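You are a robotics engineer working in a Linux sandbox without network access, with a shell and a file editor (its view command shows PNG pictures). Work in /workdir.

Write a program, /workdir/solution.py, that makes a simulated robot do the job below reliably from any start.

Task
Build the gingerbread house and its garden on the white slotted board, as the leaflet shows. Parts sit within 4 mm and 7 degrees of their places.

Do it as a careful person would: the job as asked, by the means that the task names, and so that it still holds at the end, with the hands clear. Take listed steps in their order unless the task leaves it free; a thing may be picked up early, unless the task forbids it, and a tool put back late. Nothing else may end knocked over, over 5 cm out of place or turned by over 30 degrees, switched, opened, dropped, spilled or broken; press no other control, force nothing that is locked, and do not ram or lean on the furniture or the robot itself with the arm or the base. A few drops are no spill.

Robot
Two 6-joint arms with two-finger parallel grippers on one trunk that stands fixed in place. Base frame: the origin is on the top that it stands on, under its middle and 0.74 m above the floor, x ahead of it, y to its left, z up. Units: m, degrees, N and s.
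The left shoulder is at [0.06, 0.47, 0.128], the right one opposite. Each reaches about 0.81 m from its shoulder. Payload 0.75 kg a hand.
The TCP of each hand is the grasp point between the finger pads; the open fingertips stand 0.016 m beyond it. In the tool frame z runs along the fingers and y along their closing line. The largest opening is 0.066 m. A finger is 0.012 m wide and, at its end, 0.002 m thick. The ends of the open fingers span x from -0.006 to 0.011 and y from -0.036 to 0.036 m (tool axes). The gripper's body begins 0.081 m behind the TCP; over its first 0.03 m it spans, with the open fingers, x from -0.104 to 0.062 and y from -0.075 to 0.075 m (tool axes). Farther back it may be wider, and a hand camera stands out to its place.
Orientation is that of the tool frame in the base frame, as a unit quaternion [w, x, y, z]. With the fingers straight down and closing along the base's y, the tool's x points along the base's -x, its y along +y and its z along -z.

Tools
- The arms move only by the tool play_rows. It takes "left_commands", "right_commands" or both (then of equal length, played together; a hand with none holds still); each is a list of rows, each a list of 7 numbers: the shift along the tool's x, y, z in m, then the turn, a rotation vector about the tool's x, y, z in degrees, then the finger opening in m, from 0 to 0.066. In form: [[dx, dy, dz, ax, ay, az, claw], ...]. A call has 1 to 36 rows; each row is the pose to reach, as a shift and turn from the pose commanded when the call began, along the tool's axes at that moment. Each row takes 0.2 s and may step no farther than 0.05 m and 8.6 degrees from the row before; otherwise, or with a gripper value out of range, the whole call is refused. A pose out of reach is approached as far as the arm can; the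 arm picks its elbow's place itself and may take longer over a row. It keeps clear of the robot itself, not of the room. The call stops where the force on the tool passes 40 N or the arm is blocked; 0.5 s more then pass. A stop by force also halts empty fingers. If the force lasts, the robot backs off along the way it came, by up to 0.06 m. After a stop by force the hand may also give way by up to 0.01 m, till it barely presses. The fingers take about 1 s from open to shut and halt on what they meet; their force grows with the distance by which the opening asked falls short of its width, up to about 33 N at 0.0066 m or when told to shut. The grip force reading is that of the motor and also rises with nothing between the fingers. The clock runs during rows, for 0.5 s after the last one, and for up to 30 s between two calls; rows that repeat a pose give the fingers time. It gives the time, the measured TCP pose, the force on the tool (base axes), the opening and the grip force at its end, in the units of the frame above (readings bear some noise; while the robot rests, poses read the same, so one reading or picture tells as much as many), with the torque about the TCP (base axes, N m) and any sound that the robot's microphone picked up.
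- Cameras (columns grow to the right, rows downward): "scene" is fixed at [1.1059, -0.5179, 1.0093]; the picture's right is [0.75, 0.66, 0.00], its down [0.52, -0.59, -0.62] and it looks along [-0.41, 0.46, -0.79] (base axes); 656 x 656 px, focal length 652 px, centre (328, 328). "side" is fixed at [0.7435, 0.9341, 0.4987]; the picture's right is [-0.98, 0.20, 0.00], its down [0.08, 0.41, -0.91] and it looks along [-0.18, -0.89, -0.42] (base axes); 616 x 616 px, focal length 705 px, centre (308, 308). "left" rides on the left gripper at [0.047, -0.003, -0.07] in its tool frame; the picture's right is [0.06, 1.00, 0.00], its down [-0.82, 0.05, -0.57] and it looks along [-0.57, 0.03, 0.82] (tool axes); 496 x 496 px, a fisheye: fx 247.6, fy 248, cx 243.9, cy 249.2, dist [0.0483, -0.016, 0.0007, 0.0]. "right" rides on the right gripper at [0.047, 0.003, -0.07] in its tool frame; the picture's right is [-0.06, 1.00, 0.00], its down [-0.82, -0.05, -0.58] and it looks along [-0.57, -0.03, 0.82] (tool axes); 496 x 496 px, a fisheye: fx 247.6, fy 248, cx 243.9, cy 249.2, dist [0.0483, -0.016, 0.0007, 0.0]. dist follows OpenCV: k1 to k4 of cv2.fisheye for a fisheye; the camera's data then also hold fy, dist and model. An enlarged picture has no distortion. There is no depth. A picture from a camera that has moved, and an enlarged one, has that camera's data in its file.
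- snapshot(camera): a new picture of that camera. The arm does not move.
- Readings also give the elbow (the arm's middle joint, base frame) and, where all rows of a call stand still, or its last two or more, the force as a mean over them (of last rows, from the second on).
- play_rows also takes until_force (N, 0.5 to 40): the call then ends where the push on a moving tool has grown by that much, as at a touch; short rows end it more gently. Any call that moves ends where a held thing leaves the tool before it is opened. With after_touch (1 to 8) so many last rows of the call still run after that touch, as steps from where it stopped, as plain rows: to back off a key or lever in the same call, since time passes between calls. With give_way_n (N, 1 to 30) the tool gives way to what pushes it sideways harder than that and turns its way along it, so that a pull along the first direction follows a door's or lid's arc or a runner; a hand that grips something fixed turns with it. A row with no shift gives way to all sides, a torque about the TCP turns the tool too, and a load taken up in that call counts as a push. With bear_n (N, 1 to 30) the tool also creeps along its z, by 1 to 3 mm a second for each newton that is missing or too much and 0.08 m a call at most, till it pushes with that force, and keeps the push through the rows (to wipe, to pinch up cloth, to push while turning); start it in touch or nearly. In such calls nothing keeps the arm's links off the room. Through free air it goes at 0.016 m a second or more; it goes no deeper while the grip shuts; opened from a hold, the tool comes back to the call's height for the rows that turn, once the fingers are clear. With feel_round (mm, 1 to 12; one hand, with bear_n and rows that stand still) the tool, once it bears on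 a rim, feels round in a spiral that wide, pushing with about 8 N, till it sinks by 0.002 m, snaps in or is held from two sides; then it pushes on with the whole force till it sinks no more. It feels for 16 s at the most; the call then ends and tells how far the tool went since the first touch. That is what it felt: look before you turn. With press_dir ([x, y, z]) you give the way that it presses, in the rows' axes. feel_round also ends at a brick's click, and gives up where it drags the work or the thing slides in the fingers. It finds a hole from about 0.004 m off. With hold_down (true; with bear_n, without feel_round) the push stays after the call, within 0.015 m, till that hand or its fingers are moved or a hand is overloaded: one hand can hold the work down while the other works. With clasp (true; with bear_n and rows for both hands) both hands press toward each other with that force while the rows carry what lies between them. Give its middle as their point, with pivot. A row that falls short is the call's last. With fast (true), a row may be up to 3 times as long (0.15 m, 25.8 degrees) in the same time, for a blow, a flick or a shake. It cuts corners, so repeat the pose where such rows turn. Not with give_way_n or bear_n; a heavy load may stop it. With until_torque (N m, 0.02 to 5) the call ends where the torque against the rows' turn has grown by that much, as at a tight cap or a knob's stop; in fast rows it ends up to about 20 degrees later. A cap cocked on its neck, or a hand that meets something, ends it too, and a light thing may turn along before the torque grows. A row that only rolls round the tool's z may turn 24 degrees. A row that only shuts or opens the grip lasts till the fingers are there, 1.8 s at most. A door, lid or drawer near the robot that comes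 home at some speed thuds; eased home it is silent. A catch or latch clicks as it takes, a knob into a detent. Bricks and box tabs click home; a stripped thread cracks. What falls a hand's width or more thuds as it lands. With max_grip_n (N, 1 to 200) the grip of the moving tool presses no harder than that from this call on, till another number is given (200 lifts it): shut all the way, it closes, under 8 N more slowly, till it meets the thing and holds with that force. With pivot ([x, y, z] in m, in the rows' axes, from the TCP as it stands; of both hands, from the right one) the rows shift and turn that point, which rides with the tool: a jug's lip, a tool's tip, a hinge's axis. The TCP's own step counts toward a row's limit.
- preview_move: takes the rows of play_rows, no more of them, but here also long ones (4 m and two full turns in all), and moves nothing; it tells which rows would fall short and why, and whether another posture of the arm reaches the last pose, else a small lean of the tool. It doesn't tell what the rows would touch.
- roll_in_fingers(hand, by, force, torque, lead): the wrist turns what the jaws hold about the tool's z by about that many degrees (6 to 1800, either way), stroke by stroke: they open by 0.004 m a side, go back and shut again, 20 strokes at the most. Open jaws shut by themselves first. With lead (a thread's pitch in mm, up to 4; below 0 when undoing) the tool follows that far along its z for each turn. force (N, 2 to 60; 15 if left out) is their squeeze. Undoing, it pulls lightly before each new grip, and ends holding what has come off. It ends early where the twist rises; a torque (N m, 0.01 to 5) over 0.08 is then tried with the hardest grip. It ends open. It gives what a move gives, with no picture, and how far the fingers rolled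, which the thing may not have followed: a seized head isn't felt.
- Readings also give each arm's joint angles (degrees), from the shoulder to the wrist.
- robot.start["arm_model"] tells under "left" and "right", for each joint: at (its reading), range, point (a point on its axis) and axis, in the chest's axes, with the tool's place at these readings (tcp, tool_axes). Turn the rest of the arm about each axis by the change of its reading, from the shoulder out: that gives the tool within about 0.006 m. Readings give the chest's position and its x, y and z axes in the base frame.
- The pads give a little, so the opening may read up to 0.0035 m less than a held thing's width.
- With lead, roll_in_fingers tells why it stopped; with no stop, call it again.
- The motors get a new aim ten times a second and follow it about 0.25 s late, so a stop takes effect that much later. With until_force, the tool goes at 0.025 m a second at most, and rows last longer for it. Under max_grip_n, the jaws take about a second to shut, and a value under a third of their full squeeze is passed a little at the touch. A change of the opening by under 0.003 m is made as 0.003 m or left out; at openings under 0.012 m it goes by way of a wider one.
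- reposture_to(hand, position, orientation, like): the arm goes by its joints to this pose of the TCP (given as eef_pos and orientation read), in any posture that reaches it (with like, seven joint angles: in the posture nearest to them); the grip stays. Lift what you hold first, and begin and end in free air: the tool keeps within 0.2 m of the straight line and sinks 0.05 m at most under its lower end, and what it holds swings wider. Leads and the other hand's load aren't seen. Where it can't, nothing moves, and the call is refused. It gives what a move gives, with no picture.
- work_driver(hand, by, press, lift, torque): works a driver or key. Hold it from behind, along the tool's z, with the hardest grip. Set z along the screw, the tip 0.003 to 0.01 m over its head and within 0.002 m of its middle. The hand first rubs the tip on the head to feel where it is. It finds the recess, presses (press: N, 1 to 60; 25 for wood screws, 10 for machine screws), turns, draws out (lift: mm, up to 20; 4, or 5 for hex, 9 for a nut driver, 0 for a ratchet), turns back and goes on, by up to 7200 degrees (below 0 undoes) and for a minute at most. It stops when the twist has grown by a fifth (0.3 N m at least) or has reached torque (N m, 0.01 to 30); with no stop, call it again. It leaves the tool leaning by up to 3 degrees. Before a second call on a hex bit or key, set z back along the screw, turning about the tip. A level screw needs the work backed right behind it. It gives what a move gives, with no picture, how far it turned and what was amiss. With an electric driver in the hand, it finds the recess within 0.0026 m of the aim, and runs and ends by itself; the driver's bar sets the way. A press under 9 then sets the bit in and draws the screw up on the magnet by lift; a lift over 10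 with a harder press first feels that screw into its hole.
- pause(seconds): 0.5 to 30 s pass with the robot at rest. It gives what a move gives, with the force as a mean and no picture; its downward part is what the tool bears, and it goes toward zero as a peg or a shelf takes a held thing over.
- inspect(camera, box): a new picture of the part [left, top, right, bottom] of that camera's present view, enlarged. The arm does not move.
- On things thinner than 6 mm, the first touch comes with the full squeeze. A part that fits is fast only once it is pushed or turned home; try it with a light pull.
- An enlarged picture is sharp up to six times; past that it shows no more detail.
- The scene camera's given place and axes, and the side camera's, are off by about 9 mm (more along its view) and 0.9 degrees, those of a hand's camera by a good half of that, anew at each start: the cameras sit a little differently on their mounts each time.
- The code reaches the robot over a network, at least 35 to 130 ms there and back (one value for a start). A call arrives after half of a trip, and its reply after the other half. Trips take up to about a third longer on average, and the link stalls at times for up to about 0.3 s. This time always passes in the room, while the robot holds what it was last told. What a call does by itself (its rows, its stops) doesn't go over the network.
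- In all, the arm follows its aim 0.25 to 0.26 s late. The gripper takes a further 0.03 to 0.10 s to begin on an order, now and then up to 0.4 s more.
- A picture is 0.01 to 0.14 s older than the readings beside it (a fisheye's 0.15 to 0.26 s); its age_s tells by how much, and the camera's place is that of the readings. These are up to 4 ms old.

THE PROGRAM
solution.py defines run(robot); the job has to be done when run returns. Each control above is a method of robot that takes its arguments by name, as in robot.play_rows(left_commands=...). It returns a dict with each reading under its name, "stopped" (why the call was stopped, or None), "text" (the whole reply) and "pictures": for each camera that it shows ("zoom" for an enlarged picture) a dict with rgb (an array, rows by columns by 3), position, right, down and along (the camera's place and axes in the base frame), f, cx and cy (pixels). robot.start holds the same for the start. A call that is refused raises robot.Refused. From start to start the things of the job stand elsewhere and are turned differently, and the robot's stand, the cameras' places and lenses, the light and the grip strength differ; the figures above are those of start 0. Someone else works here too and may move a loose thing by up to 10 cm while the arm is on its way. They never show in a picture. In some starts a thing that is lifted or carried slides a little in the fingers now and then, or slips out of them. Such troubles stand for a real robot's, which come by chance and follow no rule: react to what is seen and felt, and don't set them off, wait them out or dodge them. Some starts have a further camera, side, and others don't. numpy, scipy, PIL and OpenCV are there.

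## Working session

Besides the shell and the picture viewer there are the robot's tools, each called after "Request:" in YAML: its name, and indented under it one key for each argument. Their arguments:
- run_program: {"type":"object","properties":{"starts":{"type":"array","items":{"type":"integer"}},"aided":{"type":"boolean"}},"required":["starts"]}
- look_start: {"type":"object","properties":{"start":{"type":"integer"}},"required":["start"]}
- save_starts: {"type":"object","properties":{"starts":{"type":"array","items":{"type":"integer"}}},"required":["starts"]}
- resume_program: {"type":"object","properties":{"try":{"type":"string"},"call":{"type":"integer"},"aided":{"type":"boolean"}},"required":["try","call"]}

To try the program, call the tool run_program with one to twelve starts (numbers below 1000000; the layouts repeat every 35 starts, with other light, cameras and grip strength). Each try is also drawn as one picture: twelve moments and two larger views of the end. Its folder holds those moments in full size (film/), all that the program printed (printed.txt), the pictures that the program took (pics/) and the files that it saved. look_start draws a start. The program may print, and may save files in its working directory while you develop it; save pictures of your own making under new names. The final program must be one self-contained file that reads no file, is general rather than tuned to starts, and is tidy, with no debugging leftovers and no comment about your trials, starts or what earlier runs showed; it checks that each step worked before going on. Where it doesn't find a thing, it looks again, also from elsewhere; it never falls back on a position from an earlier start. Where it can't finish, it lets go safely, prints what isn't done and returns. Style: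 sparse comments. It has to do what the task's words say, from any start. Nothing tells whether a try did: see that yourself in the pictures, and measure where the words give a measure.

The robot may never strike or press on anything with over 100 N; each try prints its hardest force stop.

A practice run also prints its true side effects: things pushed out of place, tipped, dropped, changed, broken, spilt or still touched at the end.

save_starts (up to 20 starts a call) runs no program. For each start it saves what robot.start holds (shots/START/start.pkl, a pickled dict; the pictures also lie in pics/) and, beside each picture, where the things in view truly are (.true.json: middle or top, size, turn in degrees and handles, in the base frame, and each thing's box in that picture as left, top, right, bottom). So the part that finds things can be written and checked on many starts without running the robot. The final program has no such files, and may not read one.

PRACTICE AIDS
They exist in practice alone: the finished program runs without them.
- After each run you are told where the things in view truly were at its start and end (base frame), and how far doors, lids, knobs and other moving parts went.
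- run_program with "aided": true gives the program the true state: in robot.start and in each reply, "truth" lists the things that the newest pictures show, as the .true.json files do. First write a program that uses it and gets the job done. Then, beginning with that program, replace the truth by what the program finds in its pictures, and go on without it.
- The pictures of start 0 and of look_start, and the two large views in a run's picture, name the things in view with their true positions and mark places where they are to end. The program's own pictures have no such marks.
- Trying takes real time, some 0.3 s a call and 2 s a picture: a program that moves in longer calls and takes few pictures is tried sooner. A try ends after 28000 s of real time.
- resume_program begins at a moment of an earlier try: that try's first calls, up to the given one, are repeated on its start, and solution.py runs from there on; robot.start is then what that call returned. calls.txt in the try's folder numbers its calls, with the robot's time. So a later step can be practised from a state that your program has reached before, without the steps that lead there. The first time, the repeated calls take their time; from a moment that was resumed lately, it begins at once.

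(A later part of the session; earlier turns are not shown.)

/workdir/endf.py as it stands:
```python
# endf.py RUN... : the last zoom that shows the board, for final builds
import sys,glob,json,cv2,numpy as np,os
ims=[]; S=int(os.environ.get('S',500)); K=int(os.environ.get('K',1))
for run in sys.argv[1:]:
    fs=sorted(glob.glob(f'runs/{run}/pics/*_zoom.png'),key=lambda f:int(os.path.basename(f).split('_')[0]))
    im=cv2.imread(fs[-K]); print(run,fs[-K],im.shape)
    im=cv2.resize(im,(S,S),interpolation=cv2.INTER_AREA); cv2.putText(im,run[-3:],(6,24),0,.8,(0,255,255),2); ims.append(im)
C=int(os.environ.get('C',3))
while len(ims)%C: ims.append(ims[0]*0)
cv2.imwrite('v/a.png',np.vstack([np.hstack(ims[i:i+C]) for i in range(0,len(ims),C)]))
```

Request:
run_program:
  starts: [274,275,311,312,315,281,282,283,284,285]

```text
start 274: the simulator could not run this start; take another

start 275: the program ran to its end; ended at 1403 s after 749 calls; force stops 0; side effects: none; picture: runs/041_start275/film.png
truly, at the start (base frame, m): slotted house board middle [0.533, 0.027, 0.01], turned 88.0 degrees; gingerbread wall middle [0.466, -0.366, 0.041], turned 88.0 degrees; gingerbread wall middle [0.413, -0.188, 0.041], turned 88.0 degrees; gingerbread gable middle [0.472, -0.223, 0.056], turned 88.0 degrees; gingerbread gable middle [0.408, -0.331, 0.056], turned 88.0 degrees; chocolate door biscuit middle [0.523, -0.392, 0.034], turned 88.0 degrees; gingerbread roof middle [0.648, -0.364, 0.025], turned 59.0 degrees; gingerbread roof middle [0.604, -0.209, 0.026], turned 88.0 degrees; gingerbread ridge middle [0.53, -0.215, 0.026], turned 88.0 degrees; gingerbread chimney middle [0.517, -0.318, 0.031], turned 105.0 degrees; notched tree biscuit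 middle [0.432, 0.28, 0.047], turned 94.0 degrees; pointed tree biscuit middle [0.424, 0.39, 0.047], turned 94.0 degrees; gingerbread man middle [0.536, 0.343, 0.038], turned 94.0 degrees; snowman biscuit middle [0.53, 0.423, 0.037], turned 94.0 degrees; gingerbread fence middle [0.596, 0.265, 0.027], turned 94.0 degrees; gingerbread fence middle [0.59, 0.347, 0.027], turned 94.0 degrees
truly, at the end (base frame, m): slotted house board middle [0.522, 0.023, 0.01], turned 88.0 degrees; gingerbread wall middle [0.485, -0.035, 0.042], turned 178.0 degrees; gingerbread wall middle [0.487, 0.043, 0.042], turned 179.0 degrees; gingerbread gable middle [0.441, 0.005, 0.057], turned 88.0 degrees; gingerbread gable middle [0.531, 0.003, 0.057], turned 88.0 degrees; chocolate door biscuit middle [0.544, 0.002, 0.035], turned -92.0 degrees; gingerbread roof middle [0.486, -0.033, 0.102], turned -2.0 degrees; gingerbread roof middle [0.489, 0.042, 0.102], turned 178.0 degrees; gingerbread ridge middle [0.486, 0.004, 0.113], turned 179.0 degrees; gingerbread chimney middle [0.487, 0.004, 0.138], turned 179.0 degrees; notched tree biscuit middle [0.47, 0.119, 0.048], turned 88.0 degrees; pointed tree biscuit middle [0.47, 0.12, 0.062], turned -2.0 degrees; gingerbread man middle [0.556, 0.074, 0.039], turned 88.0 degrees; snowman biscuit middle [0.547, 0.128, 0.038], turned 88.0 degrees; gingerbread fence middle [0.603, -0.069, 0.028], turned 88.0 degrees; gingerbread fence middle [0.607, 0.055, 0.028], turned 88.0 degrees
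The house and its garden are built.

start 311: the program ran to its end; ended at 1264 s after 642 calls; force stops 0; side effects: none; picture: runs/041_start311/film.png
truly, at the start (base frame, m): slotted house board middle [0.489, -0.007, 0.01], turned -87.0 degrees; gingerbread wall middle [0.438, -0.422, 0.041], turned 84.0 degrees; gingerbread wall middle [0.396, -0.241, 0.041], turned 84.0 degrees; gingerbread gable middle [0.452, -0.28, 0.056], turned 84.0 degrees; gingerbread gable middle [0.382, -0.383, 0.056], turned 84.0 degrees; chocolate door biscuit middle [0.494, -0.452, 0.034], turned 84.0 degrees; gingerbread roof middle [0.592, -0.423, 0.026], turned 121.0 degrees; gingerbread roof middle [0.585, -0.274, 0.026], turned 84.0 degrees; gingerbread ridge middle [0.511, -0.275, 0.026], turned 84.0 degrees; gingerbread chimney middle [0.317, -0.427, 0.012], turned 162.0 degrees; notched tree biscuit middle [0.39, 0.251, 0.047], turned 90.0 degrees; pointed tree biscuit middle [0.39, 0.361, 0.047], turned 90.0 degrees; gingerbread man middle [0.498, 0.306, 0.038], turned 90.0 degrees; snowman biscuit middle [0.498, 0.386, 0.037], turned 90.0 degrees; gingerbread fence middle [0.552, 0.224, 0.027], turned 90.0 degrees; gingerbread fence middle [0.552, 0.306, 0.027], turned 90.0 degrees
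truly, at the end (base frame, m): slotted house board middle [0.503, -0.006, 0.01], turned -87.0 degrees; gingerbread wall middle [0.538, -0.023, 0.042], turned -177.0 degrees; gingerbread wall middle [0.535, 0.055, 0.042], turned -177.0 degrees; gingerbread gable middle [0.582, 0.018, 0.057], turned 93.0 degrees; gingerbread gable middle [0.492, 0.014, 0.057], turned -87.0 degrees; chocolate door biscuit middle [0.479, 0.013, 0.035], turned -87.0 degrees; gingerbread roof middle [0.536, 0.053, 0.102], turned -177.0 degrees; gingerbread roof middle [0.54, -0.021, 0.102], turned 3.0 degrees; gingerbread ridge middle [0.537, 0.016, 0.113], turned -177.0 degrees; gingerbread chimney middle [0.537, 0.017, 0.138], turned -177.0 degrees; notched tree biscuit middle [0.563, -0.098, 0.048], turned -87.0 degrees; pointed tree biscuit middle [0.563, -0.099, 0.062], turned -177.0 degrees; gingerbread man middle [0.473, -0.059, 0.039], turned -87.0 degrees; snowman biscuit middle [0.486, -0.113, 0.038], turned 93.0 degrees; gingerbread fence middle [0.415, 0.079, 0.028], turned 93.0 degrees; gingerbread fence middle [0.421, -0.045, 0.028], turned 93.0 degrees
The house and its garden are built.

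start 312: the program ran to its end; ended at 1577 s after 839 calls; force stops 0; side effects: none; picture: runs/041_start312/film.png
truly, at the start (base frame, m): slotted house board middle [0.532, -0.018, 0.01], turned 170.0 degrees; gingerbread wall middle [0.476, -0.422, 0.041], turned 80.0 degrees; gingerbread wall middle [0.449, -0.238, 0.041], turned 80.0 degrees; gingerbread gable middle [0.502, -0.281, 0.056], turned 80.0 degrees; gingerbread gable middle [0.423, -0.379, 0.056], turned 80.0 degrees; chocolate door biscuit middle [0.529, -0.456, 0.034], turned 80.0 degrees; gingerbread roof middle [0.613, -0.374, 0.026], turned -107.0 degrees; gingerbread roof middle [0.656, -0.251, 0.026], turned 169.0 degrees; gingerbread ridge middle [0.561, -0.282, 0.026], turned 80.0 degrees; gingerbread chimney middle [0.348, -0.405, 0.012], turned 3.0 degrees; notched tree biscuit middle [0.44, 0.225, 0.047], turned 90.0 degrees; pointed tree biscuit middle [0.44, 0.335, 0.047], turned 90.0 degrees; gingerbread man middle [0.548, 0.28, 0.038], turned 90.0 degrees; snowman biscuit middle [0.548, 0.36, 0.037], turned 90.0 degrees; gingerbread fence middle [0.602, 0.198, 0.027], turned 90.0 degrees; gingerbread fence middle [0.602, 0.28, 0.027], turned 90.0 degrees
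truly, at the end (base frame, m): slotted house board middle [0.54, -0.018, 0.01], turned 177.0 degrees; gingerbread wall middle [0.597, -0.056, 0.042], turned 87.0 degrees; gingerbread wall middle [0.519, -0.052, 0.042], turned 87.0 degrees; gingerbread gable middle [0.555, -0.099, 0.057], turned -3.0 degrees; gingerbread gable middle [0.56, -0.009, 0.057], turned 177.0 degrees; chocolate door biscuit middle [0.561, 0.003, 0.035], turned -3.0 degrees; gingerbread roof middle [0.52, -0.051, 0.102], turned 87.0 degrees; gingerbread roof middle [0.595, -0.056, 0.102], turned 87.0 degrees; gingerbread ridge middle [0.558, -0.054, 0.113], turned 87.0 degrees; gingerbread chimney middle [0.558, -0.053, 0.138], turned 87.0 degrees; notched tree biscuit middle [0.441, -0.067, 0.048], turned 177.0 degrees; pointed tree biscuit middle [0.441, -0.067, 0.062], turned 86.0 degrees; gingerbread man middle [0.49, 0.016, 0.039], turned 177.0 degrees; snowman biscuit middle [0.435, 0.01, 0.038], turned -3.0 degrees; gingerbread fence middle [0.634, 0.061, 0.028], turned -3.0 degrees; gingerbread fence middle [0.51, 0.067, 0.028], turned -3.0 degrees
The house and its garden are built.

start 315: the program ran to its end; ended at 1217 s after 641 calls; force stops 0; side effects: none; picture: runs/041_start315/film.png
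truly, at the start (base frame, m): slotted house board middle [0.554, 0.058, 0.01], turned -12.0 degrees; gingerbread wall middle [0.519, -0.359, 0.041], turned 94.0 degrees; gingerbread wall middle [0.446, -0.189, 0.041], turned 94.0 degrees; gingerbread gable middle [0.508, -0.217, 0.056], turned 94.0 degrees; gingerbread gable middle [0.457, -0.331, 0.056], turned 94.0 degrees; chocolate door biscuit middle [0.579, -0.379, 0.034], turned 94.0 degrees; gingerbread roof middle [0.665, -0.349, 0.026], turned 78.0 degrees; gingerbread roof middle [0.638, -0.188, 0.026], turned 94.0 degrees; gingerbread ridge middle [0.565, -0.202, 0.026], turned 94.0 degrees; gingerbread chimney middle [0.579, -0.289, 0.031], turned -156.0 degrees; notched tree biscuit middle [0.402, 0.327, 0.047], turned 78.0 degrees; pointed tree biscuit middle [0.424, 0.435, 0.047], turned 78.0 degrees; gingerbread man middle [0.519, 0.36, 0.038], turned 78.0 degrees; snowman biscuit middle [0.535, 0.438, 0.037], turned 78.0 degrees; gingerbread fence middle [0.555, 0.268, 0.027], turned 78.0 degrees; gingerbread fence middle [0.572, 0.349, 0.027], turned 78.0 degrees
truly, at the end (base frame, m): slotted house board middle [0.53, 0.06, 0.01], turned -3.0 degrees; gingerbread wall middle [0.474, 0.099, 0.042], turned 86.0 degrees; gingerbread wall middle [0.552, 0.094, 0.042], turned -94.0 degrees; gingerbread gable middle [0.515, 0.141, 0.057], turned 176.0 degrees; gingerbread gable middle [0.51, 0.051, 0.057], turned 176.0 degrees; chocolate door biscuit middle [0.509, 0.039, 0.035], turned 178.0 degrees; gingerbread roof middle [0.55, 0.094, 0.102], turned 86.0 degrees; gingerbread roof middle [0.475, 0.099, 0.102], turned 86.0 degrees; gingerbread ridge middle [0.513, 0.096, 0.113], turned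 -94.0 degrees; gingerbread chimney middle [0.513, 0.095, 0.138], turned -94.0 degrees; notched tree biscuit middle [0.629, 0.11, 0.048], turned -3.0 degrees; pointed tree biscuit middle [0.629, 0.11, 0.062], turned 88.0 degrees; gingerbread man middle [0.581, 0.025, 0.039], turned -3.0 degrees; snowman biscuit middle [0.635, 0.032, 0.038], turned -4.0 degrees; gingerbread fence middle [0.435, -0.018, 0.028], turned -3.0 degrees; gingerbread fence middle [0.56, -0.026, 0.028], turned -3.0 degrees
The house and its garden are built.

start 281: the program ran to its end; ended at 1214 s after 655 calls; force stops 0; side effects: none; picture: runs/041_start281/film.png
truly, at the start (base frame, m): slotted house board middle [0.426, -0.012, 0.01], turned 94.0 degrees; gingerbread wall middle [0.415, -0.414, 0.041], turned 82.0 degrees; gingerbread wall middle [0.382, -0.231, 0.041], turned 82.0 degrees; gingerbread gable middle [0.436, -0.273, 0.056], turned 82.0 degrees; gingerbread gable middle [0.361, -0.373, 0.056], turned 82.0 degrees; chocolate door biscuit middle [0.469, -0.447, 0.034], turned 82.0 degrees; gingerbread roof middle [0.569, -0.46, 0.026], turned 153.0 degrees; gingerbread roof middle [0.607, -0.285, 0.026], turned -1.0 degrees; gingerbread ridge middle [0.495, -0.271, 0.026], turned 82.0 degrees; gingerbread chimney middle [0.468, -0.362, 0.031], turned 118.0 degrees; notched tree biscuit middle [0.366, 0.259, 0.047], turned 80.0 degrees; pointed tree biscuit middle [0.385, 0.367, 0.047], turned 80.0 degrees; gingerbread man middle [0.482, 0.294, 0.038], turned 80.0 degrees; snowman biscuit middle [0.496, 0.373, 0.037], turned 80.0 degrees; gingerbread fence middle [0.52, 0.204, 0.027], turned 80.0 degrees; gingerbread fence middle [0.535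, 0.284, 0.027], turned 80.0 degrees
truly, at the end (base frame, m): slotted house board middle [0.432, -0.01, 0.01], turned 90.0 degrees; gingerbread wall middle [0.396, -0.069, 0.042], turned 180.0 degrees; gingerbread wall middle [0.397, 0.009, 0.042], turned 180.0 degrees; gingerbread gable middle [0.351, -0.03, 0.057], turned 90.0 degrees; gingerbread gable middle [0.441, -0.03, 0.057], turned 90.0 degrees; chocolate door biscuit middle [0.454, -0.03, 0.035], turned 89.0 degrees; gingerbread roof middle [0.397, 0.008, 0.102], turned 180.0 degrees; gingerbread roof middle [0.396, -0.067, 0.102], turned 0.0 degrees; gingerbread ridge middle [0.396, -0.03, 0.113], turned 180.0 degrees; gingerbread chimney middle [0.397, -0.03, 0.138], turned 179.0 degrees; notched tree biscuit middle [0.377, 0.085, 0.048], turned 90.0 degrees; pointed tree biscuit middle [0.377, 0.084, 0.062], turned 0.0 degrees; gingerbread man middle [0.464, 0.041, 0.039], turned 90.0 degrees; snowman biscuit middle [0.455, 0.095, 0.038], turned 90.0 degrees; gingerbread fence middle [0.516, 0.024, 0.028], turned 90.0 degrees; gingerbread fence middle [0.517, 0.087, 0.028], turned 90.0 degrees
The house and its garden are built.

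start 282: the program ran to its end; ended at 1302 s after 690 calls; force stops 0; side effects: none; picture: runs/041_start282/film.png
truly, at the start (base frame, m): slotted house board middle [0.48, -0.029, 0.01], turned 94.0 degrees; gingerbread wall middle [0.478, -0.421, 0.041], turned 92.0 degrees; gingerbread wall middle [0.411, -0.248, 0.041], turned 92.0 degrees; gingerbread gable middle [0.472, -0.278, 0.056], turned 92.0 degrees; gingerbread gable middle [0.417, -0.391, 0.056], turned 92.0 degrees; chocolate door biscuit middle [0.537, -0.443, 0.034], turned 92.0 degrees; gingerbread roof middle [0.637, -0.466, 0.026], turned -75.0 degrees; gingerbread roof middle [0.627, -0.221, 0.026], turned 3.0 degrees; gingerbread ridge middle [0.53, -0.266, 0.026], turned 92.0 degrees; gingerbread chimney middle [0.533, -0.36, 0.031], turned 51.0 degrees; notched tree biscuit middle [0.44, 0.225, 0.047], turned 90.0 degrees; pointed tree biscuit middle [0.44, 0.335, 0.047], turned 90.0 degrees; gingerbread man middle [0.548, 0.28, 0.038], turned 90.0 degrees; snowman biscuit middle [0.548, 0.36, 0.037], turned 90.0 degrees; gingerbread fence middle [0.602, 0.198, 0.027], turned 90.0 degrees; gingerbread fence middle [0.602, 0.28, 0.027], turned 90.0 degrees
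truly, at the end (base frame, m): slotted house board middle [0.481, -0.026, 0.01], turned 90.0 degrees; gingerbread wall middle [0.446, -0.085, 0.042], turned -180.0 degrees; gingerbread wall middle [0.446, -0.007, 0.042], turned -179.0 degrees; gingerbread gable middle [0.401, -0.047, 0.057], turned 90.0 degrees; gingerbread gable middle [0.491, -0.046, 0.057], turned 90.0 degrees; chocolate door biscuit middle [0.503, -0.046, 0.035], turned -90.0 degrees; gingerbread roof middle [0.447, -0.009, 0.102], turned 0.0 degrees; gingerbread roof middle [0.445, -0.084, 0.102], turned 0.0 degrees; gingerbread ridge middle [0.446, -0.046, 0.113], turned -180.0 degrees; gingerbread chimney middle [0.447, -0.046, 0.138], turned -180.0 degrees; notched tree biscuit middle [0.425, 0.068, 0.048], turned 90.0 degrees; pointed tree biscuit middle [0.426, 0.067, 0.062], turned 0.0 degrees; gingerbread man middle [0.513, 0.026, 0.039], turned 90.0 degrees; snowman biscuit middle [0.502, 0.079, 0.038], turned 90.0 degrees; gingerbread fence middle [0.565, 0.009, 0.028], turned 90.0 degrees; gingerbread fence middle [0.526, -0.149, 0.028], turned 0.0 degrees
The house and its garden are built.

start 283: the program ran to its end; ended at 1760 s after 975 calls; force stops 0; side effects: none; picture: runs/041_start283/film.png
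truly, at the start (base frame, m): slotted house board middle [0.515, -0.019, 0.01], turned 92.0 degrees; gingerbread wall middle [0.47, -0.424, 0.041], turned 94.0 degrees; gingerbread wall middle [0.398, -0.252, 0.041], turned 94.0 degrees; gingerbread gable middle [0.46, -0.281, 0.056], turned 94.0 degrees; gingerbread gable middle [0.408, -0.395, 0.056], turned 94.0 degrees; chocolate door biscuit middle [0.529, -0.444, 0.034], turned 94.0 degrees; gingerbread roof middle [0.635, -0.413, 0.026], turned -94.0 degrees; gingerbread roof middle [0.627, -0.256, 0.026], turned -46.0 degrees; gingerbread ridge middle [0.517, -0.267, 0.026], turned 94.0 degrees; gingerbread chimney middle [0.503, -0.39, 0.031], turned 126.0 degrees; notched tree biscuit middle [0.422, 0.24, 0.047], turned 89.0 degrees; pointed tree biscuit middle [0.424, 0.35, 0.047], turned 89.0 degrees; gingerbread man middle [0.531, 0.294, 0.038], turned 89.0 degrees; snowman biscuit middle [0.532, 0.374, 0.037], turned 89.0 degrees; gingerbread fence middle [0.584, 0.211, 0.027], turned 89.0 degrees; gingerbread fence middle [0.585, 0.293, 0.027], turned 89.0 degrees
truly, at the end (base frame, m): slotted house board middle [0.502, -0.021, 0.01], turned 87.0 degrees; gingerbread wall middle [0.463, -0.078, 0.042], turned 177.0 degrees; gingerbread wall middle [0.468, 0.0, 0.042], turned 177.0 degrees; gingerbread gable middle [0.42, -0.036, 0.057], turned 87.0 degrees; gingerbread gable middle [0.511, -0.042, 0.057], turned 87.0 degrees; chocolate door biscuit middle [0.523, -0.043, 0.035], turned -93.0 degrees; gingerbread roof middle [0.468, -0.002, 0.102], turned -3.0 degrees; gingerbread roof middle [0.464, -0.076, 0.102], turned 177.0 degrees; gingerbread ridge middle [0.465, -0.039, 0.113], turned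 177.0 degrees; gingerbread chimney middle [0.466, -0.039, 0.138], turned 177.0 degrees; notched tree biscuit middle [0.453, 0.076, 0.048], turned 86.0 degrees; pointed tree biscuit middle [0.452, 0.076, 0.062], turned -4.0 degrees; gingerbread man middle [0.537, 0.029, 0.039], turned 87.0 degrees; snowman biscuit middle [0.53, 0.083, 0.038], turned 86.0 degrees; gingerbread fence middle [0.58, -0.116, 0.028], turned 87.0 degrees; gingerbread fence middle [0.587, 0.009, 0.028], turned 87.0 degrees
Stopped because stopped in row 6 (right hand): the arm was blocked (hand on something outside); the commanded pose is now the measured one.
The house and its garden are built.

start 284: the program ran to its end; ended at 1297 s after 662 calls; force stops 0; side effects: none; picture: runs/041_start284/film.png
truly, at the start (base frame, m): slotted house board middle [0.46, -0.023, 0.01], turned 87.0 degrees; gingerbread wall middle [0.467, -0.421, 0.041], turned 83.0 degrees; gingerbread wall middle [0.428, -0.239, 0.041], turned 83.0 degrees; gingerbread gable middle [0.484, -0.279, 0.056], turned 83.0 degrees; gingerbread gable middle [0.411, -0.381, 0.056], turned 83.0 degrees; chocolate door biscuit middle [0.521, -0.452, 0.034], turned 83.0 degrees; gingerbread roof middle [0.619, -0.423, 0.026], turned 158.0 degrees; gingerbread roof middle [0.666, -0.265, 0.025], turned -13.0 degrees; gingerbread ridge middle [0.543, -0.276, 0.026], turned 83.0 degrees; gingerbread chimney middle [0.612, -0.331, 0.031], turned -86.0 degrees; notched tree biscuit middle [0.44, 0.225, 0.047], turned 90.0 degrees; pointed tree biscuit middle [0.44, 0.335, 0.047], turned 90.0 degrees; gingerbread man middle [0.548, 0.28, 0.038], turned 90.0 degrees; snowman biscuit middle [0.548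, 0.36, 0.037], turned 90.0 degrees; gingerbread fence middle [0.602, 0.198, 0.027], turned 90.0 degrees; gingerbread fence middle [0.602, 0.28, 0.027], turned 90.0 degrees
truly, at the end (base frame, m): slotted house board middle [0.46, -0.022, 0.01], turned 88.0 degrees; gingerbread wall middle [0.423, -0.08, 0.042], turned 178.0 degrees; gingerbread wall middle [0.425, -0.002, 0.042], turned 179.0 degrees; gingerbread gable middle [0.379, -0.04, 0.057], turned 88.0 degrees; gingerbread gable middle [0.47, -0.042, 0.057], turned 88.0 degrees; chocolate door biscuit middle [0.482, -0.043, 0.035], turned -92.0 degrees; gingerbread roof middle [0.423, -0.079, 0.102], turned 178.0 degrees; gingerbread roof middle [0.426, -0.004, 0.102], turned -2.0 degrees; gingerbread ridge middle [0.425, -0.042, 0.113], turned 178.0 degrees; gingerbread chimney middle [0.425, -0.042, 0.138], turned -2.0 degrees; notched tree biscuit middle [0.408, 0.075, 0.048], turned -92.0 degrees; pointed tree biscuit middle [0.409, 0.075, 0.062], turned -2.0 degrees; gingerbread man middle [0.494, 0.029, 0.039], turned 88.0 degrees; snowman biscuit middle [0.485, 0.083, 0.038], turned 88.0 degrees; gingerbread fence middle [0.541, -0.115, 0.028], turned 88.0 degrees; gingerbread fence middle [0.545, 0.01, 0.028], turned 88.0 degrees
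The house and its garden are built.

start 285: the program ran to its end; ended at 1327 s after 726 calls; force stops 0; side effects: none; picture: runs/041_start285/film.png
truly, at the start (base frame, m): slotted house board middle [0.53, 0.04, 0.01], turned 90.0 degrees; gingerbread wall middle [0.476, -0.359, 0.041], turned 95.0 degrees; gingerbread wall middle [0.401, -0.189, 0.041], turned 95.0 degrees; gingerbread gable middle [0.463, -0.217, 0.056], turned 95.0 degrees; gingerbread gable middle [0.413, -0.332, 0.056], turned 95.0 degrees; chocolate door biscuit middle [0.536, -0.378, 0.034], turned 95.0 degrees; gingerbread roof middle [0.647, -0.414, 0.023], turned 71.0 degrees; gingerbread roof middle [0.593, -0.187, 0.026], turned 95.0 degrees; gingerbread ridge middle [0.52, -0.202, 0.026], turned 95.0 degrees; gingerbread chimney middle [0.599, -0.284, 0.031], turned 32.0 degrees; notched tree biscuit middle [0.44, 0.275, 0.047], turned 90.0 degrees; pointed tree biscuit middle [0.44, 0.385, 0.047], turned 90.0 degrees; gingerbread man middle [0.548, 0.33, 0.038], turned 90.0 degrees; snowman biscuit middle [0.548, 0.41, 0.037], turned 90.0 degrees; gingerbread fence middle [0.602, 0.248, 0.027], turned 90.0 degrees; gingerbread fence middle [0.602, 0.33, 0.027], turned 90.0 degrees
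truly, at the end (base frame, m): slotted house board middle [0.526, 0.04, 0.01], turned 89.0 degrees; gingerbread wall middle [0.49, -0.018, 0.042], turned 179.0 degrees; gingerbread wall middle [0.492, 0.059, 0.042], turned 179.0 degrees; gingerbread gable middle [0.446, 0.021, 0.057], turned 89.0 degrees; gingerbread gable middle [0.536, 0.02, 0.057], turned 89.0 degrees; chocolate door biscuit middle [0.548, 0.019, 0.035], turned -91.0 degrees; gingerbread roof middle [0.49, -0.017, 0.102], turned -1.0 degrees; gingerbread roof middle [0.492, 0.058, 0.102], turned 179.0 degrees; gingerbread ridge middle [0.491, 0.021, 0.113], turned 179.0 degrees; gingerbread chimney middle [0.492, 0.02, 0.138], turned -1.0 degrees; notched tree biscuit middle [0.473, 0.136, 0.048], turned 89.0 degrees; pointed tree biscuit middle [0.473, 0.136, 0.062], turned -1.0 degrees; gingerbread man middle [0.56, 0.091, 0.039], turned 89.0 degrees; snowman biscuit middle [0.55, 0.146, 0.038], turned 89.0 degrees; gingerbread fence middle [0.611, 0.073, 0.028], turned 89.0 degrees; gingerbread fence middle [0.612, 0.136, 0.028], turned 89.0 degrees
The house and its garden are built.
```

```bash
cd /workdir && ls -t runs | head -12 && cat meas.py | head -30 && head -c 600 t036.txt
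```

```text
041_start275
041_start283
041_start312
041_start282
041_start315
041_start311
041_start281
041_start285
041_start284
040_start270
039_start297
038_start270
# meas.py FILE : offsets of true end poses from their places; lines "start: x y yaw | kind x y z yaw ; ..."
import sys,numpy as np
import final_036 as s
for line in open(sys.argv[1]):
    name,rest=line.split(':'); items=[t.split() for t in rest.split(';') if t.strip()]
    b=list(map(float,items[0][1:])); obs=[(t[0].replace('_',' '),np.array(t[1:4],float),float(t[4])) for t in items[1:]]
    seats=[(k,s.apply(T,s.SHAPES[k].centre if k not in('roof',) else s.SHAPES[k].centre),np.degrees(s.yaw_of(T))) for k,T in s.STEPS]
    best=None
    for dy in np.arange(-.5,.51,.1):
        B=s.at(b[0],b[1],0,b[3]+dy); rows=[]
        for k,p,y in obs:
            q=s.apply(s.inv(B),p); c=min([(np.linalg.norm(q[:2]-c[:2]),c,a) for kk,c,a in seats if kk==k],key=lambda r:r[0])
            rows.append((k,c[0],q-c[1],abs((y-b[3]-dy-c[2]+90)%180-90)))
        e=sum(r[1]**2 for r in rows)
        if best is None or e<best[0]: best=e,rows
    rows=best[1]; w=max(rows,key=lambda r:r[1]); a=max(rows,key=lambda r:r[3])
    print(name,'worst shift %.1f (%s)'%(w[1],w[0]),'worst turn %.1f (%s)'%(a[3],a[0]),'roofs',[r[2].round(1).tolist() for r in rows if r[0]=='roof'])
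272: b 524 39 10 91; wall 490 -20 42 -179; wall 488 57 42 -179; gable 444 18 57 91; gable 535 20 57 91; door 546 20 35 -89; roof 492 -19 102 -179; roof 489 56 102 1; ridge 490 19 113 -179; chimney 490 19 138 1; notched_tree 467 133 48 91; pointed_tree 467 133 62 1; man 555 92 39 91; snowman 543 146 38 91; fence 610 -49 28 91; fence 607 76 28 91
314: b 496 44 10 85; wall 456 -11 42 175; wall 463 66 42 175; gable 415 31 57 85; gable 505 23 57 85; door 517 22 35 -95; roof 457 -10 102 175; roof 464 65 102 -5; ridge 460 28 113 175; chimney 460 28 138 -6; notched_tree 450 143 48 85; pointed_tree 450
```

```bash
cd /workdir && cat > t041.txt <<'EOF'
275: b 522 23 10 88; wall 485 -35 42 178; wall 487 43 42 179; gable 441 5 57 88; gable 531 3 57 88; door 544 2 35 -92; roof 486 -33 102 -2; roof 489 42 102 178; ridge 486 4 113 179; chimney 487 4 138 179; notched_tree 470 119 48 88; pointed_tree 470 120 62 -2; man 556 74 39 88; snowman 547 128 38 88; fence 603 -69 28 88; fence 607 55 28 88
311: b 503 -6 10 -87; wall 538 -23 42 -177; wall 535 55 42 -177; gable 582 18 57 93; gable 492 14 57 -87; door 479 13 35 -87; roof 536 53 102 -177; roof 540 -21 102 3; ridge 537 16 113 -177; chimney 537 17 138 -177; notched_tree 563 -98 48 -87; pointed_tree 563 -99 62 -177; man 473 -59 39 -87; snowman 486 -113 38 93; fence 415 79 28 93; fence 421 -45 28 93
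312: b 540 -18 10 177; wall 597 -56 42 87; wall 519 -52 42 87; gable 555 -99 57 -3; gable 560 -9 57 177; door 561 3 35 -3; roof 520 -51 102 87; roof 595 -56 102 87; ridge 558 -54 113 87; chimney 558 -53 138 87; notched_tree 441 -67 48 177; pointed_tree 441 -67 62 86; man 490 16 39 177; snowman 435 10 38 -3; fence 634 61 28 -3; fence 510 67 28 -3
315: b 530 60 10 -3; wall 474 99 42 86; wall 552 94 42 -94; gable 515 141 57 176; gable 510 51 57 176; door 509 39 35 178; roof 550 94 102 86; roof 475 99 102 86; ridge 513 96 113 -94; chimney 513 95 138 -94; notched_tree 629 110 48 -3; pointed_tree 629 110 62 88; man 581 25 39 -3; snowman 635 32 38 -4; fence 435 -18 28 -3; fence 560 -26 28 -3
281: b 432 -10 10 90; wall 396 -69 42 180; wall 397 9 42 180; gable 351 -30 57 90; gable 441 -30 57 90; door 454 -30 35 89; roof 397 8 102 180; roof 396 -67 102 0; ridge 396 -30 113 180; chimney 397 -30 138 179; notched_tree 377 85 48 90; pointed_tree 377 84 62 0; man 464 41 39 90; snowman 455 95 38 90; fence 516 24 28 90; fence 517 87 28 90
282: b 481 -26 10 90; wall 446 -85 42 -180; wall 446 -7 42 -179; gable 401 -47 57 90; gable 491 -46 57 90; door 503 -46 35 -90; roof 447 -9 102 0; roof 445 -84 102 0; ridge 446 -46 113 -180; chimney 447 -46 138 -180; notched_tree 425 68 48 90; pointed_tree 426 67 62 0; man 513 26 39 90; snowman 502 79 38 90; fence 565 9 28 90; fence 526 -149 28 0
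283: b 502 -21 10 87; wall 463 -78 42 177; wall 468 0 42 177; gable 420 -36 57 87; gable 511 -42 57 87; door 523 -43 35 -93; roof 468 -2 102 -3; roof 464 -76 102 177; ridge 465 -39 113 177; chimney 466 -39 138 177; notched_tree 453 76 48 86; pointed_tree 452 76 62 -4; man 537 29 39 87; snowman 530 83 38 86; fence 580 -116 28 87; fence 587 9 28 87
284: b 460 -22 10 88; wall 423 -80 42 178; wall 425 -2 42 179; gable 379 -40 57 88; gable 470 -42 57 88; door 482 -43 35 -92; roof 423 -79 102 178; roof 426 -4 102 -2; ridge 425 -42 113 178; chimney 425 -42 138 -2; notched_tree 408 75 48 -92; pointed_tree 409 75 62 -2; man 494 29 39 88; snowman 485 83 38 88; fence 541 -115 28 88; fence 545 10 28 88
285: b 526 40 10 89; wall 490 -18 42 179; wall 492 59 42 179; gable 446 21 57 89; gable 536 20 57 89; door 548 19 35 -91; roof 490 -17 102 -1; roof 492 58 102 179; ridge 491 21 113 179; chimney 492 20 138 -1; notched_tree 473 136 48 89; pointed_tree 473 136 62 -1; man 560 91 39 89; snowman 550 146 38 89; fence 611 73 28 89; fence 612 136 28 89
EOF
timeout 30 python3 meas.py t041.txt | cut -c1-70; grep -i -E "stop|block|left the" runs/041_start*/calls.txt | cut -c1-200 | head -20; tail -3 runs/041_start283/calls.txt; cmp solution.py final_041.py && echo same; K=2 S=480 C=3 timeout 60 python3 endf.py 041_start275 041_start311 041_start312 041_start315 041_start281 041_start282 041_start283 041_start284 041_start285
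```

```text
275 worst shift 1.4 (roof) worst turn 0.8 (wall) roofs [[0.9, -0.8, -0
311 worst shift 1.7 (roof) worst turn 0.1 (gable) roofs [[0.8, 0.9, -0
312 worst shift 1.1 (chimney) worst turn 0.7 (pointed tree) roofs [[0.
315 worst shift 1.4 (chimney) worst turn 1.5 (door) roofs [[-0.1, 0.2,
281 worst shift 1.5 (pointed tree) worst turn 0.6 (door) roofs [[-0.3,
282 worst shift 1.8 (pointed tree) worst turn 0.7 (wall) roofs [[-0.8,
283 worst shift 1.2 (pointed tree) worst turn 0.7 (notched tree) roofs
284 worst shift 1.3 (ridge) worst turn 0.8 (wall) roofs [[-0.1, 0.2, -
285 worst shift 1.5 (chimney) worst turn 0.1 (roof) roofs [[0.3, -0.1,
973 1755.7 s snapshot
974 1755.8 s snapshot
975 1760.0 s play_rows
same
041_start275 runs/041_start275/pics/797_zoom.png (656, 656, 3)
041_start311 runs/041_start311/pics/692_zoom.png (656, 656, 3)
041_start312 runs/041_start312/pics/888_zoom.png (656, 656, 3)
041_start315 runs/041_start315/pics/691_zoom.png (656, 656, 3)
041_start281 runs/041_start281/pics/702_zoom.png (656, 656, 3)
041_start282 runs/041_start282/pics/738_zoom.png (656, 656, 3)
041_start283 runs/041_start283/pics/997_zoom.png (656, 656, 3)
041_start284 runs/041_start284/pics/712_zoom.png (656, 656, 3)
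041_start285 runs/041_start285/pics/775_zoom.png (656, 656, 3)
```

View /workdir/v/a.png

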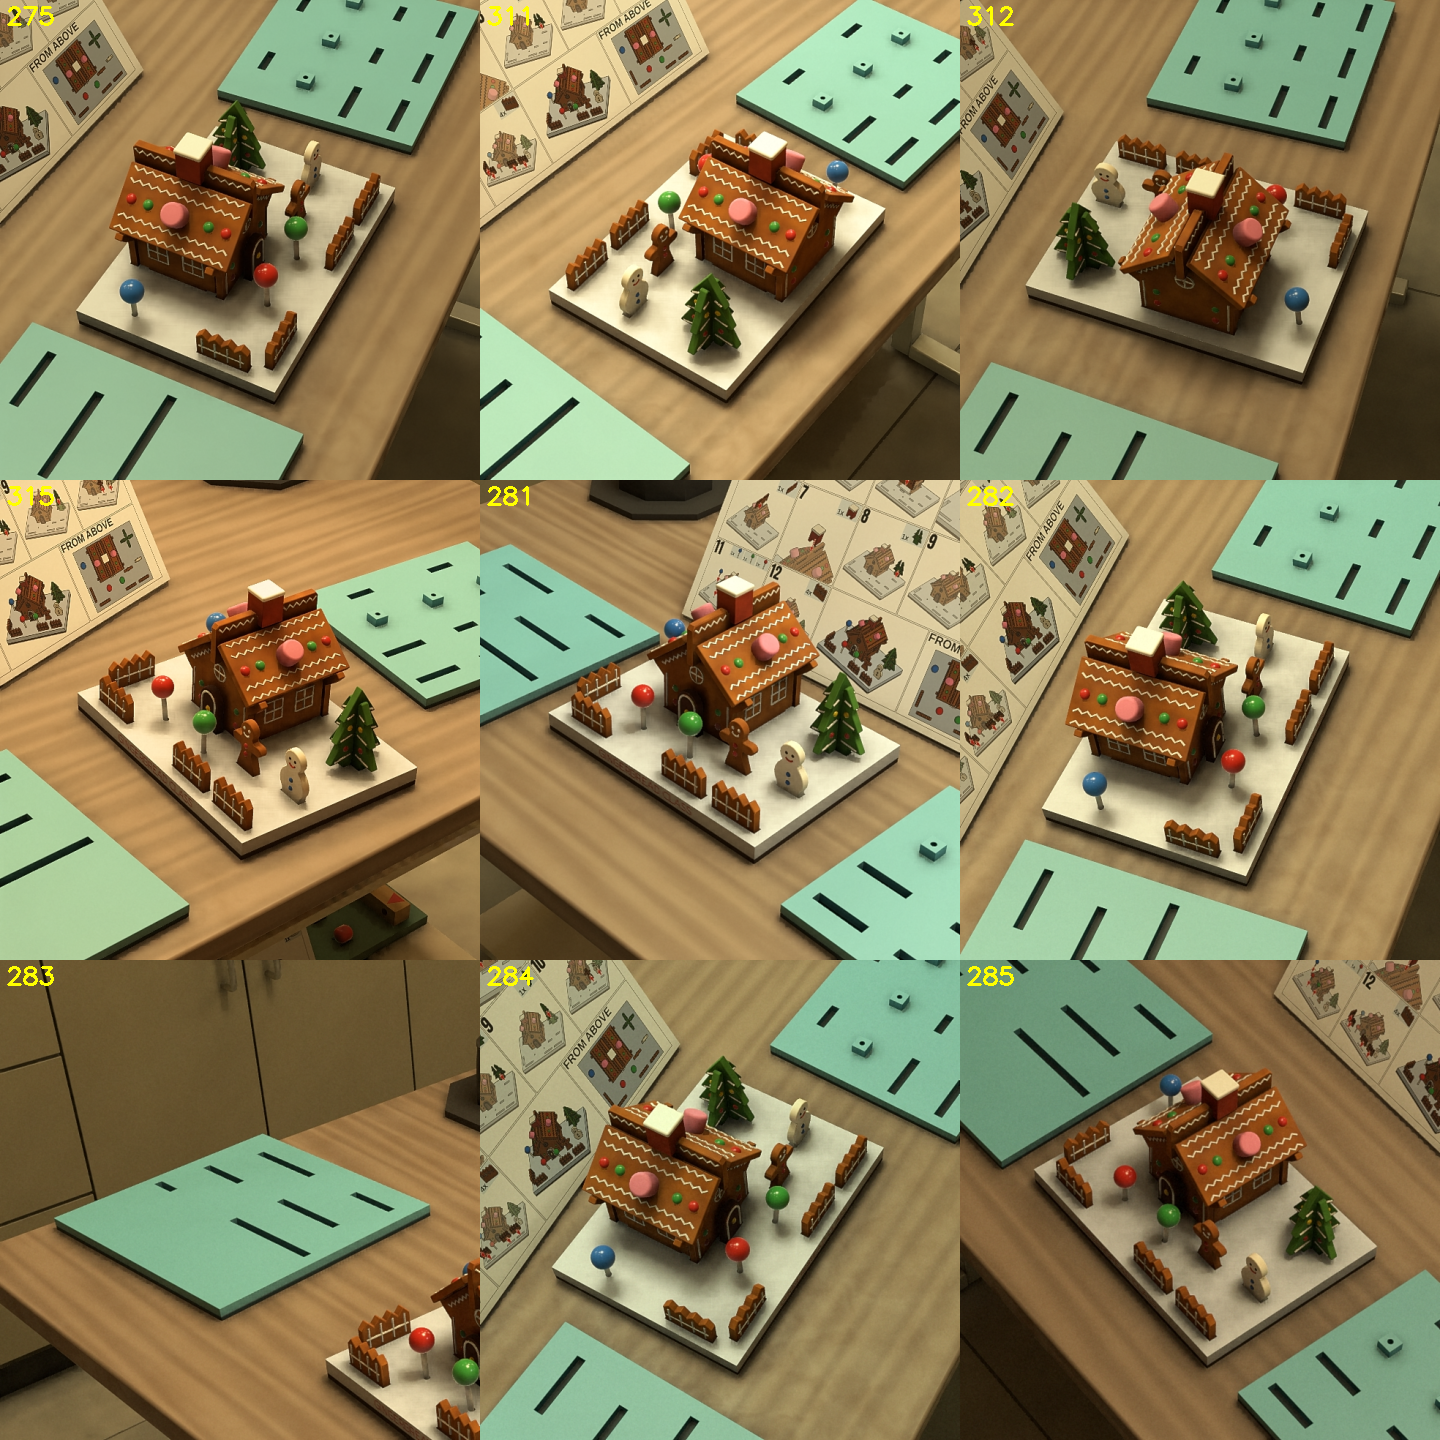

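View /workdir/runs/041_start283/film.png

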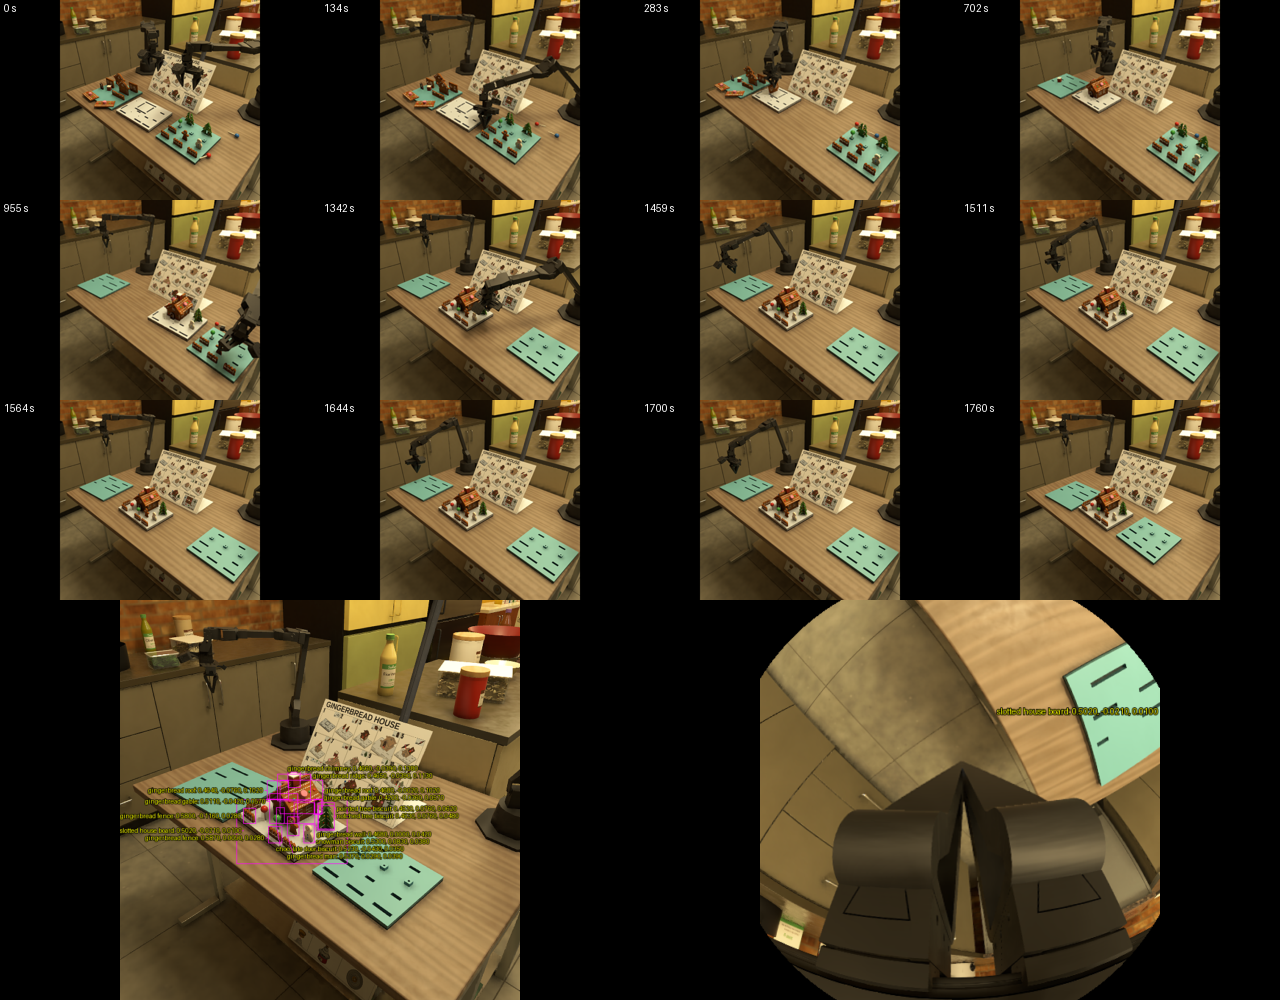

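```bash
cd /workdir && timeout 40 python3 - <<'EOF'
import cv2,glob,numpy as np
z=sorted(glob.glob('runs/041_start283/pics/*_zoom.png'),key=lambda f:int(f.split('/')[-1].split('_')[0]))[-3:]
f=sorted(glob.glob('runs/041_start283/film/*'));print(f,z)
im=[cv2.resize(cv2.imread(x),(520,520)) for x in z+[x for x in f if x.endswith('png') or x.endswith('jpg')][6:12][::2]]
cv2.imwrite('v/b.png',np.vstack([np.hstack(im[:3]),np.hstack(im[3:6])]))
EOF
cat runs/041_start283/printed.txt
```

```text
['runs/041_start283/film/00_0s.png', 'runs/041_start283/film/01_134s.png', 'runs/041_start283/film/02_283s.png', 'runs/041_start283/film/03_702s.png', 'runs/041_start283/film/04_955s.png', 'runs/041_start283/film/05_1342s.png', 'runs/041_start283/film/06_1459s.png', 'runs/041_start283/film/07_1511s.png', 'runs/041_start283/film/08_1564s.png', 'runs/041_start283/film/09_1644s.png', 'runs/041_start283/film/10_1700s.png', 'runs/041_start283/film/11_1760s.png'] ['runs/041_start283/pics/996_zoom.png', 'runs/041_start283/pics/997_zoom.png', 'runs/041_start283/pics/998_zoom.png']
Stopped because stopped in row 6 (right hand): the arm was blocked (hand on something outside); the commanded pose is now the measured one.
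The house and its garden are built.
```

View /workdir/v/b.png

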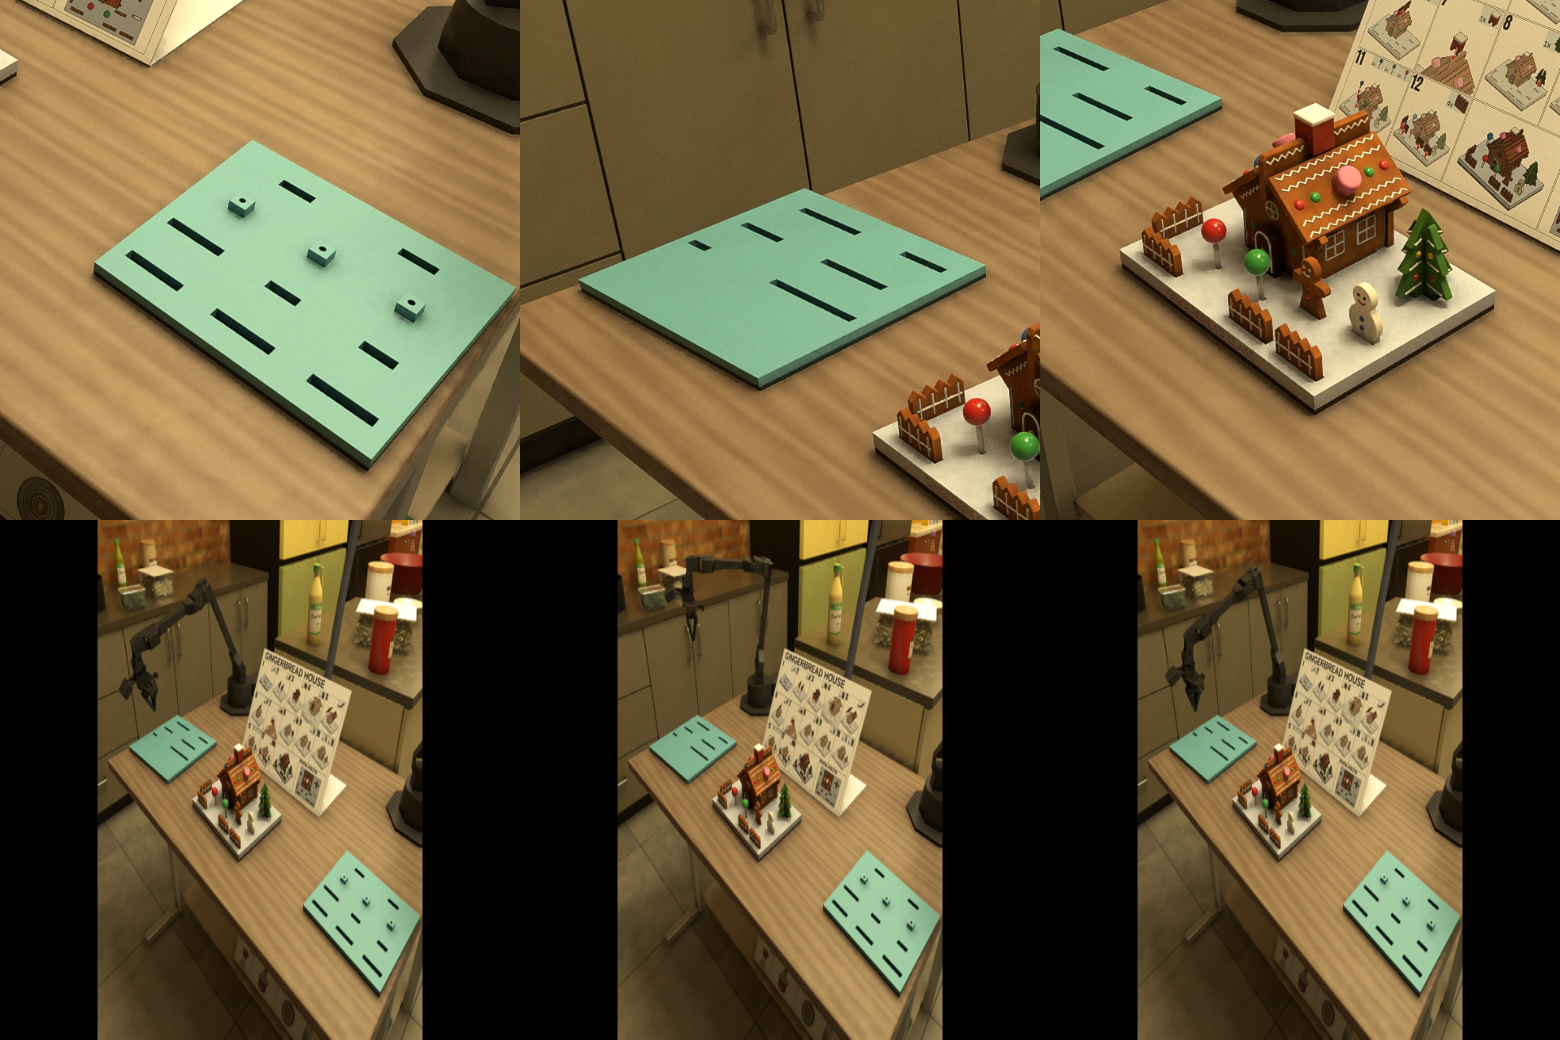

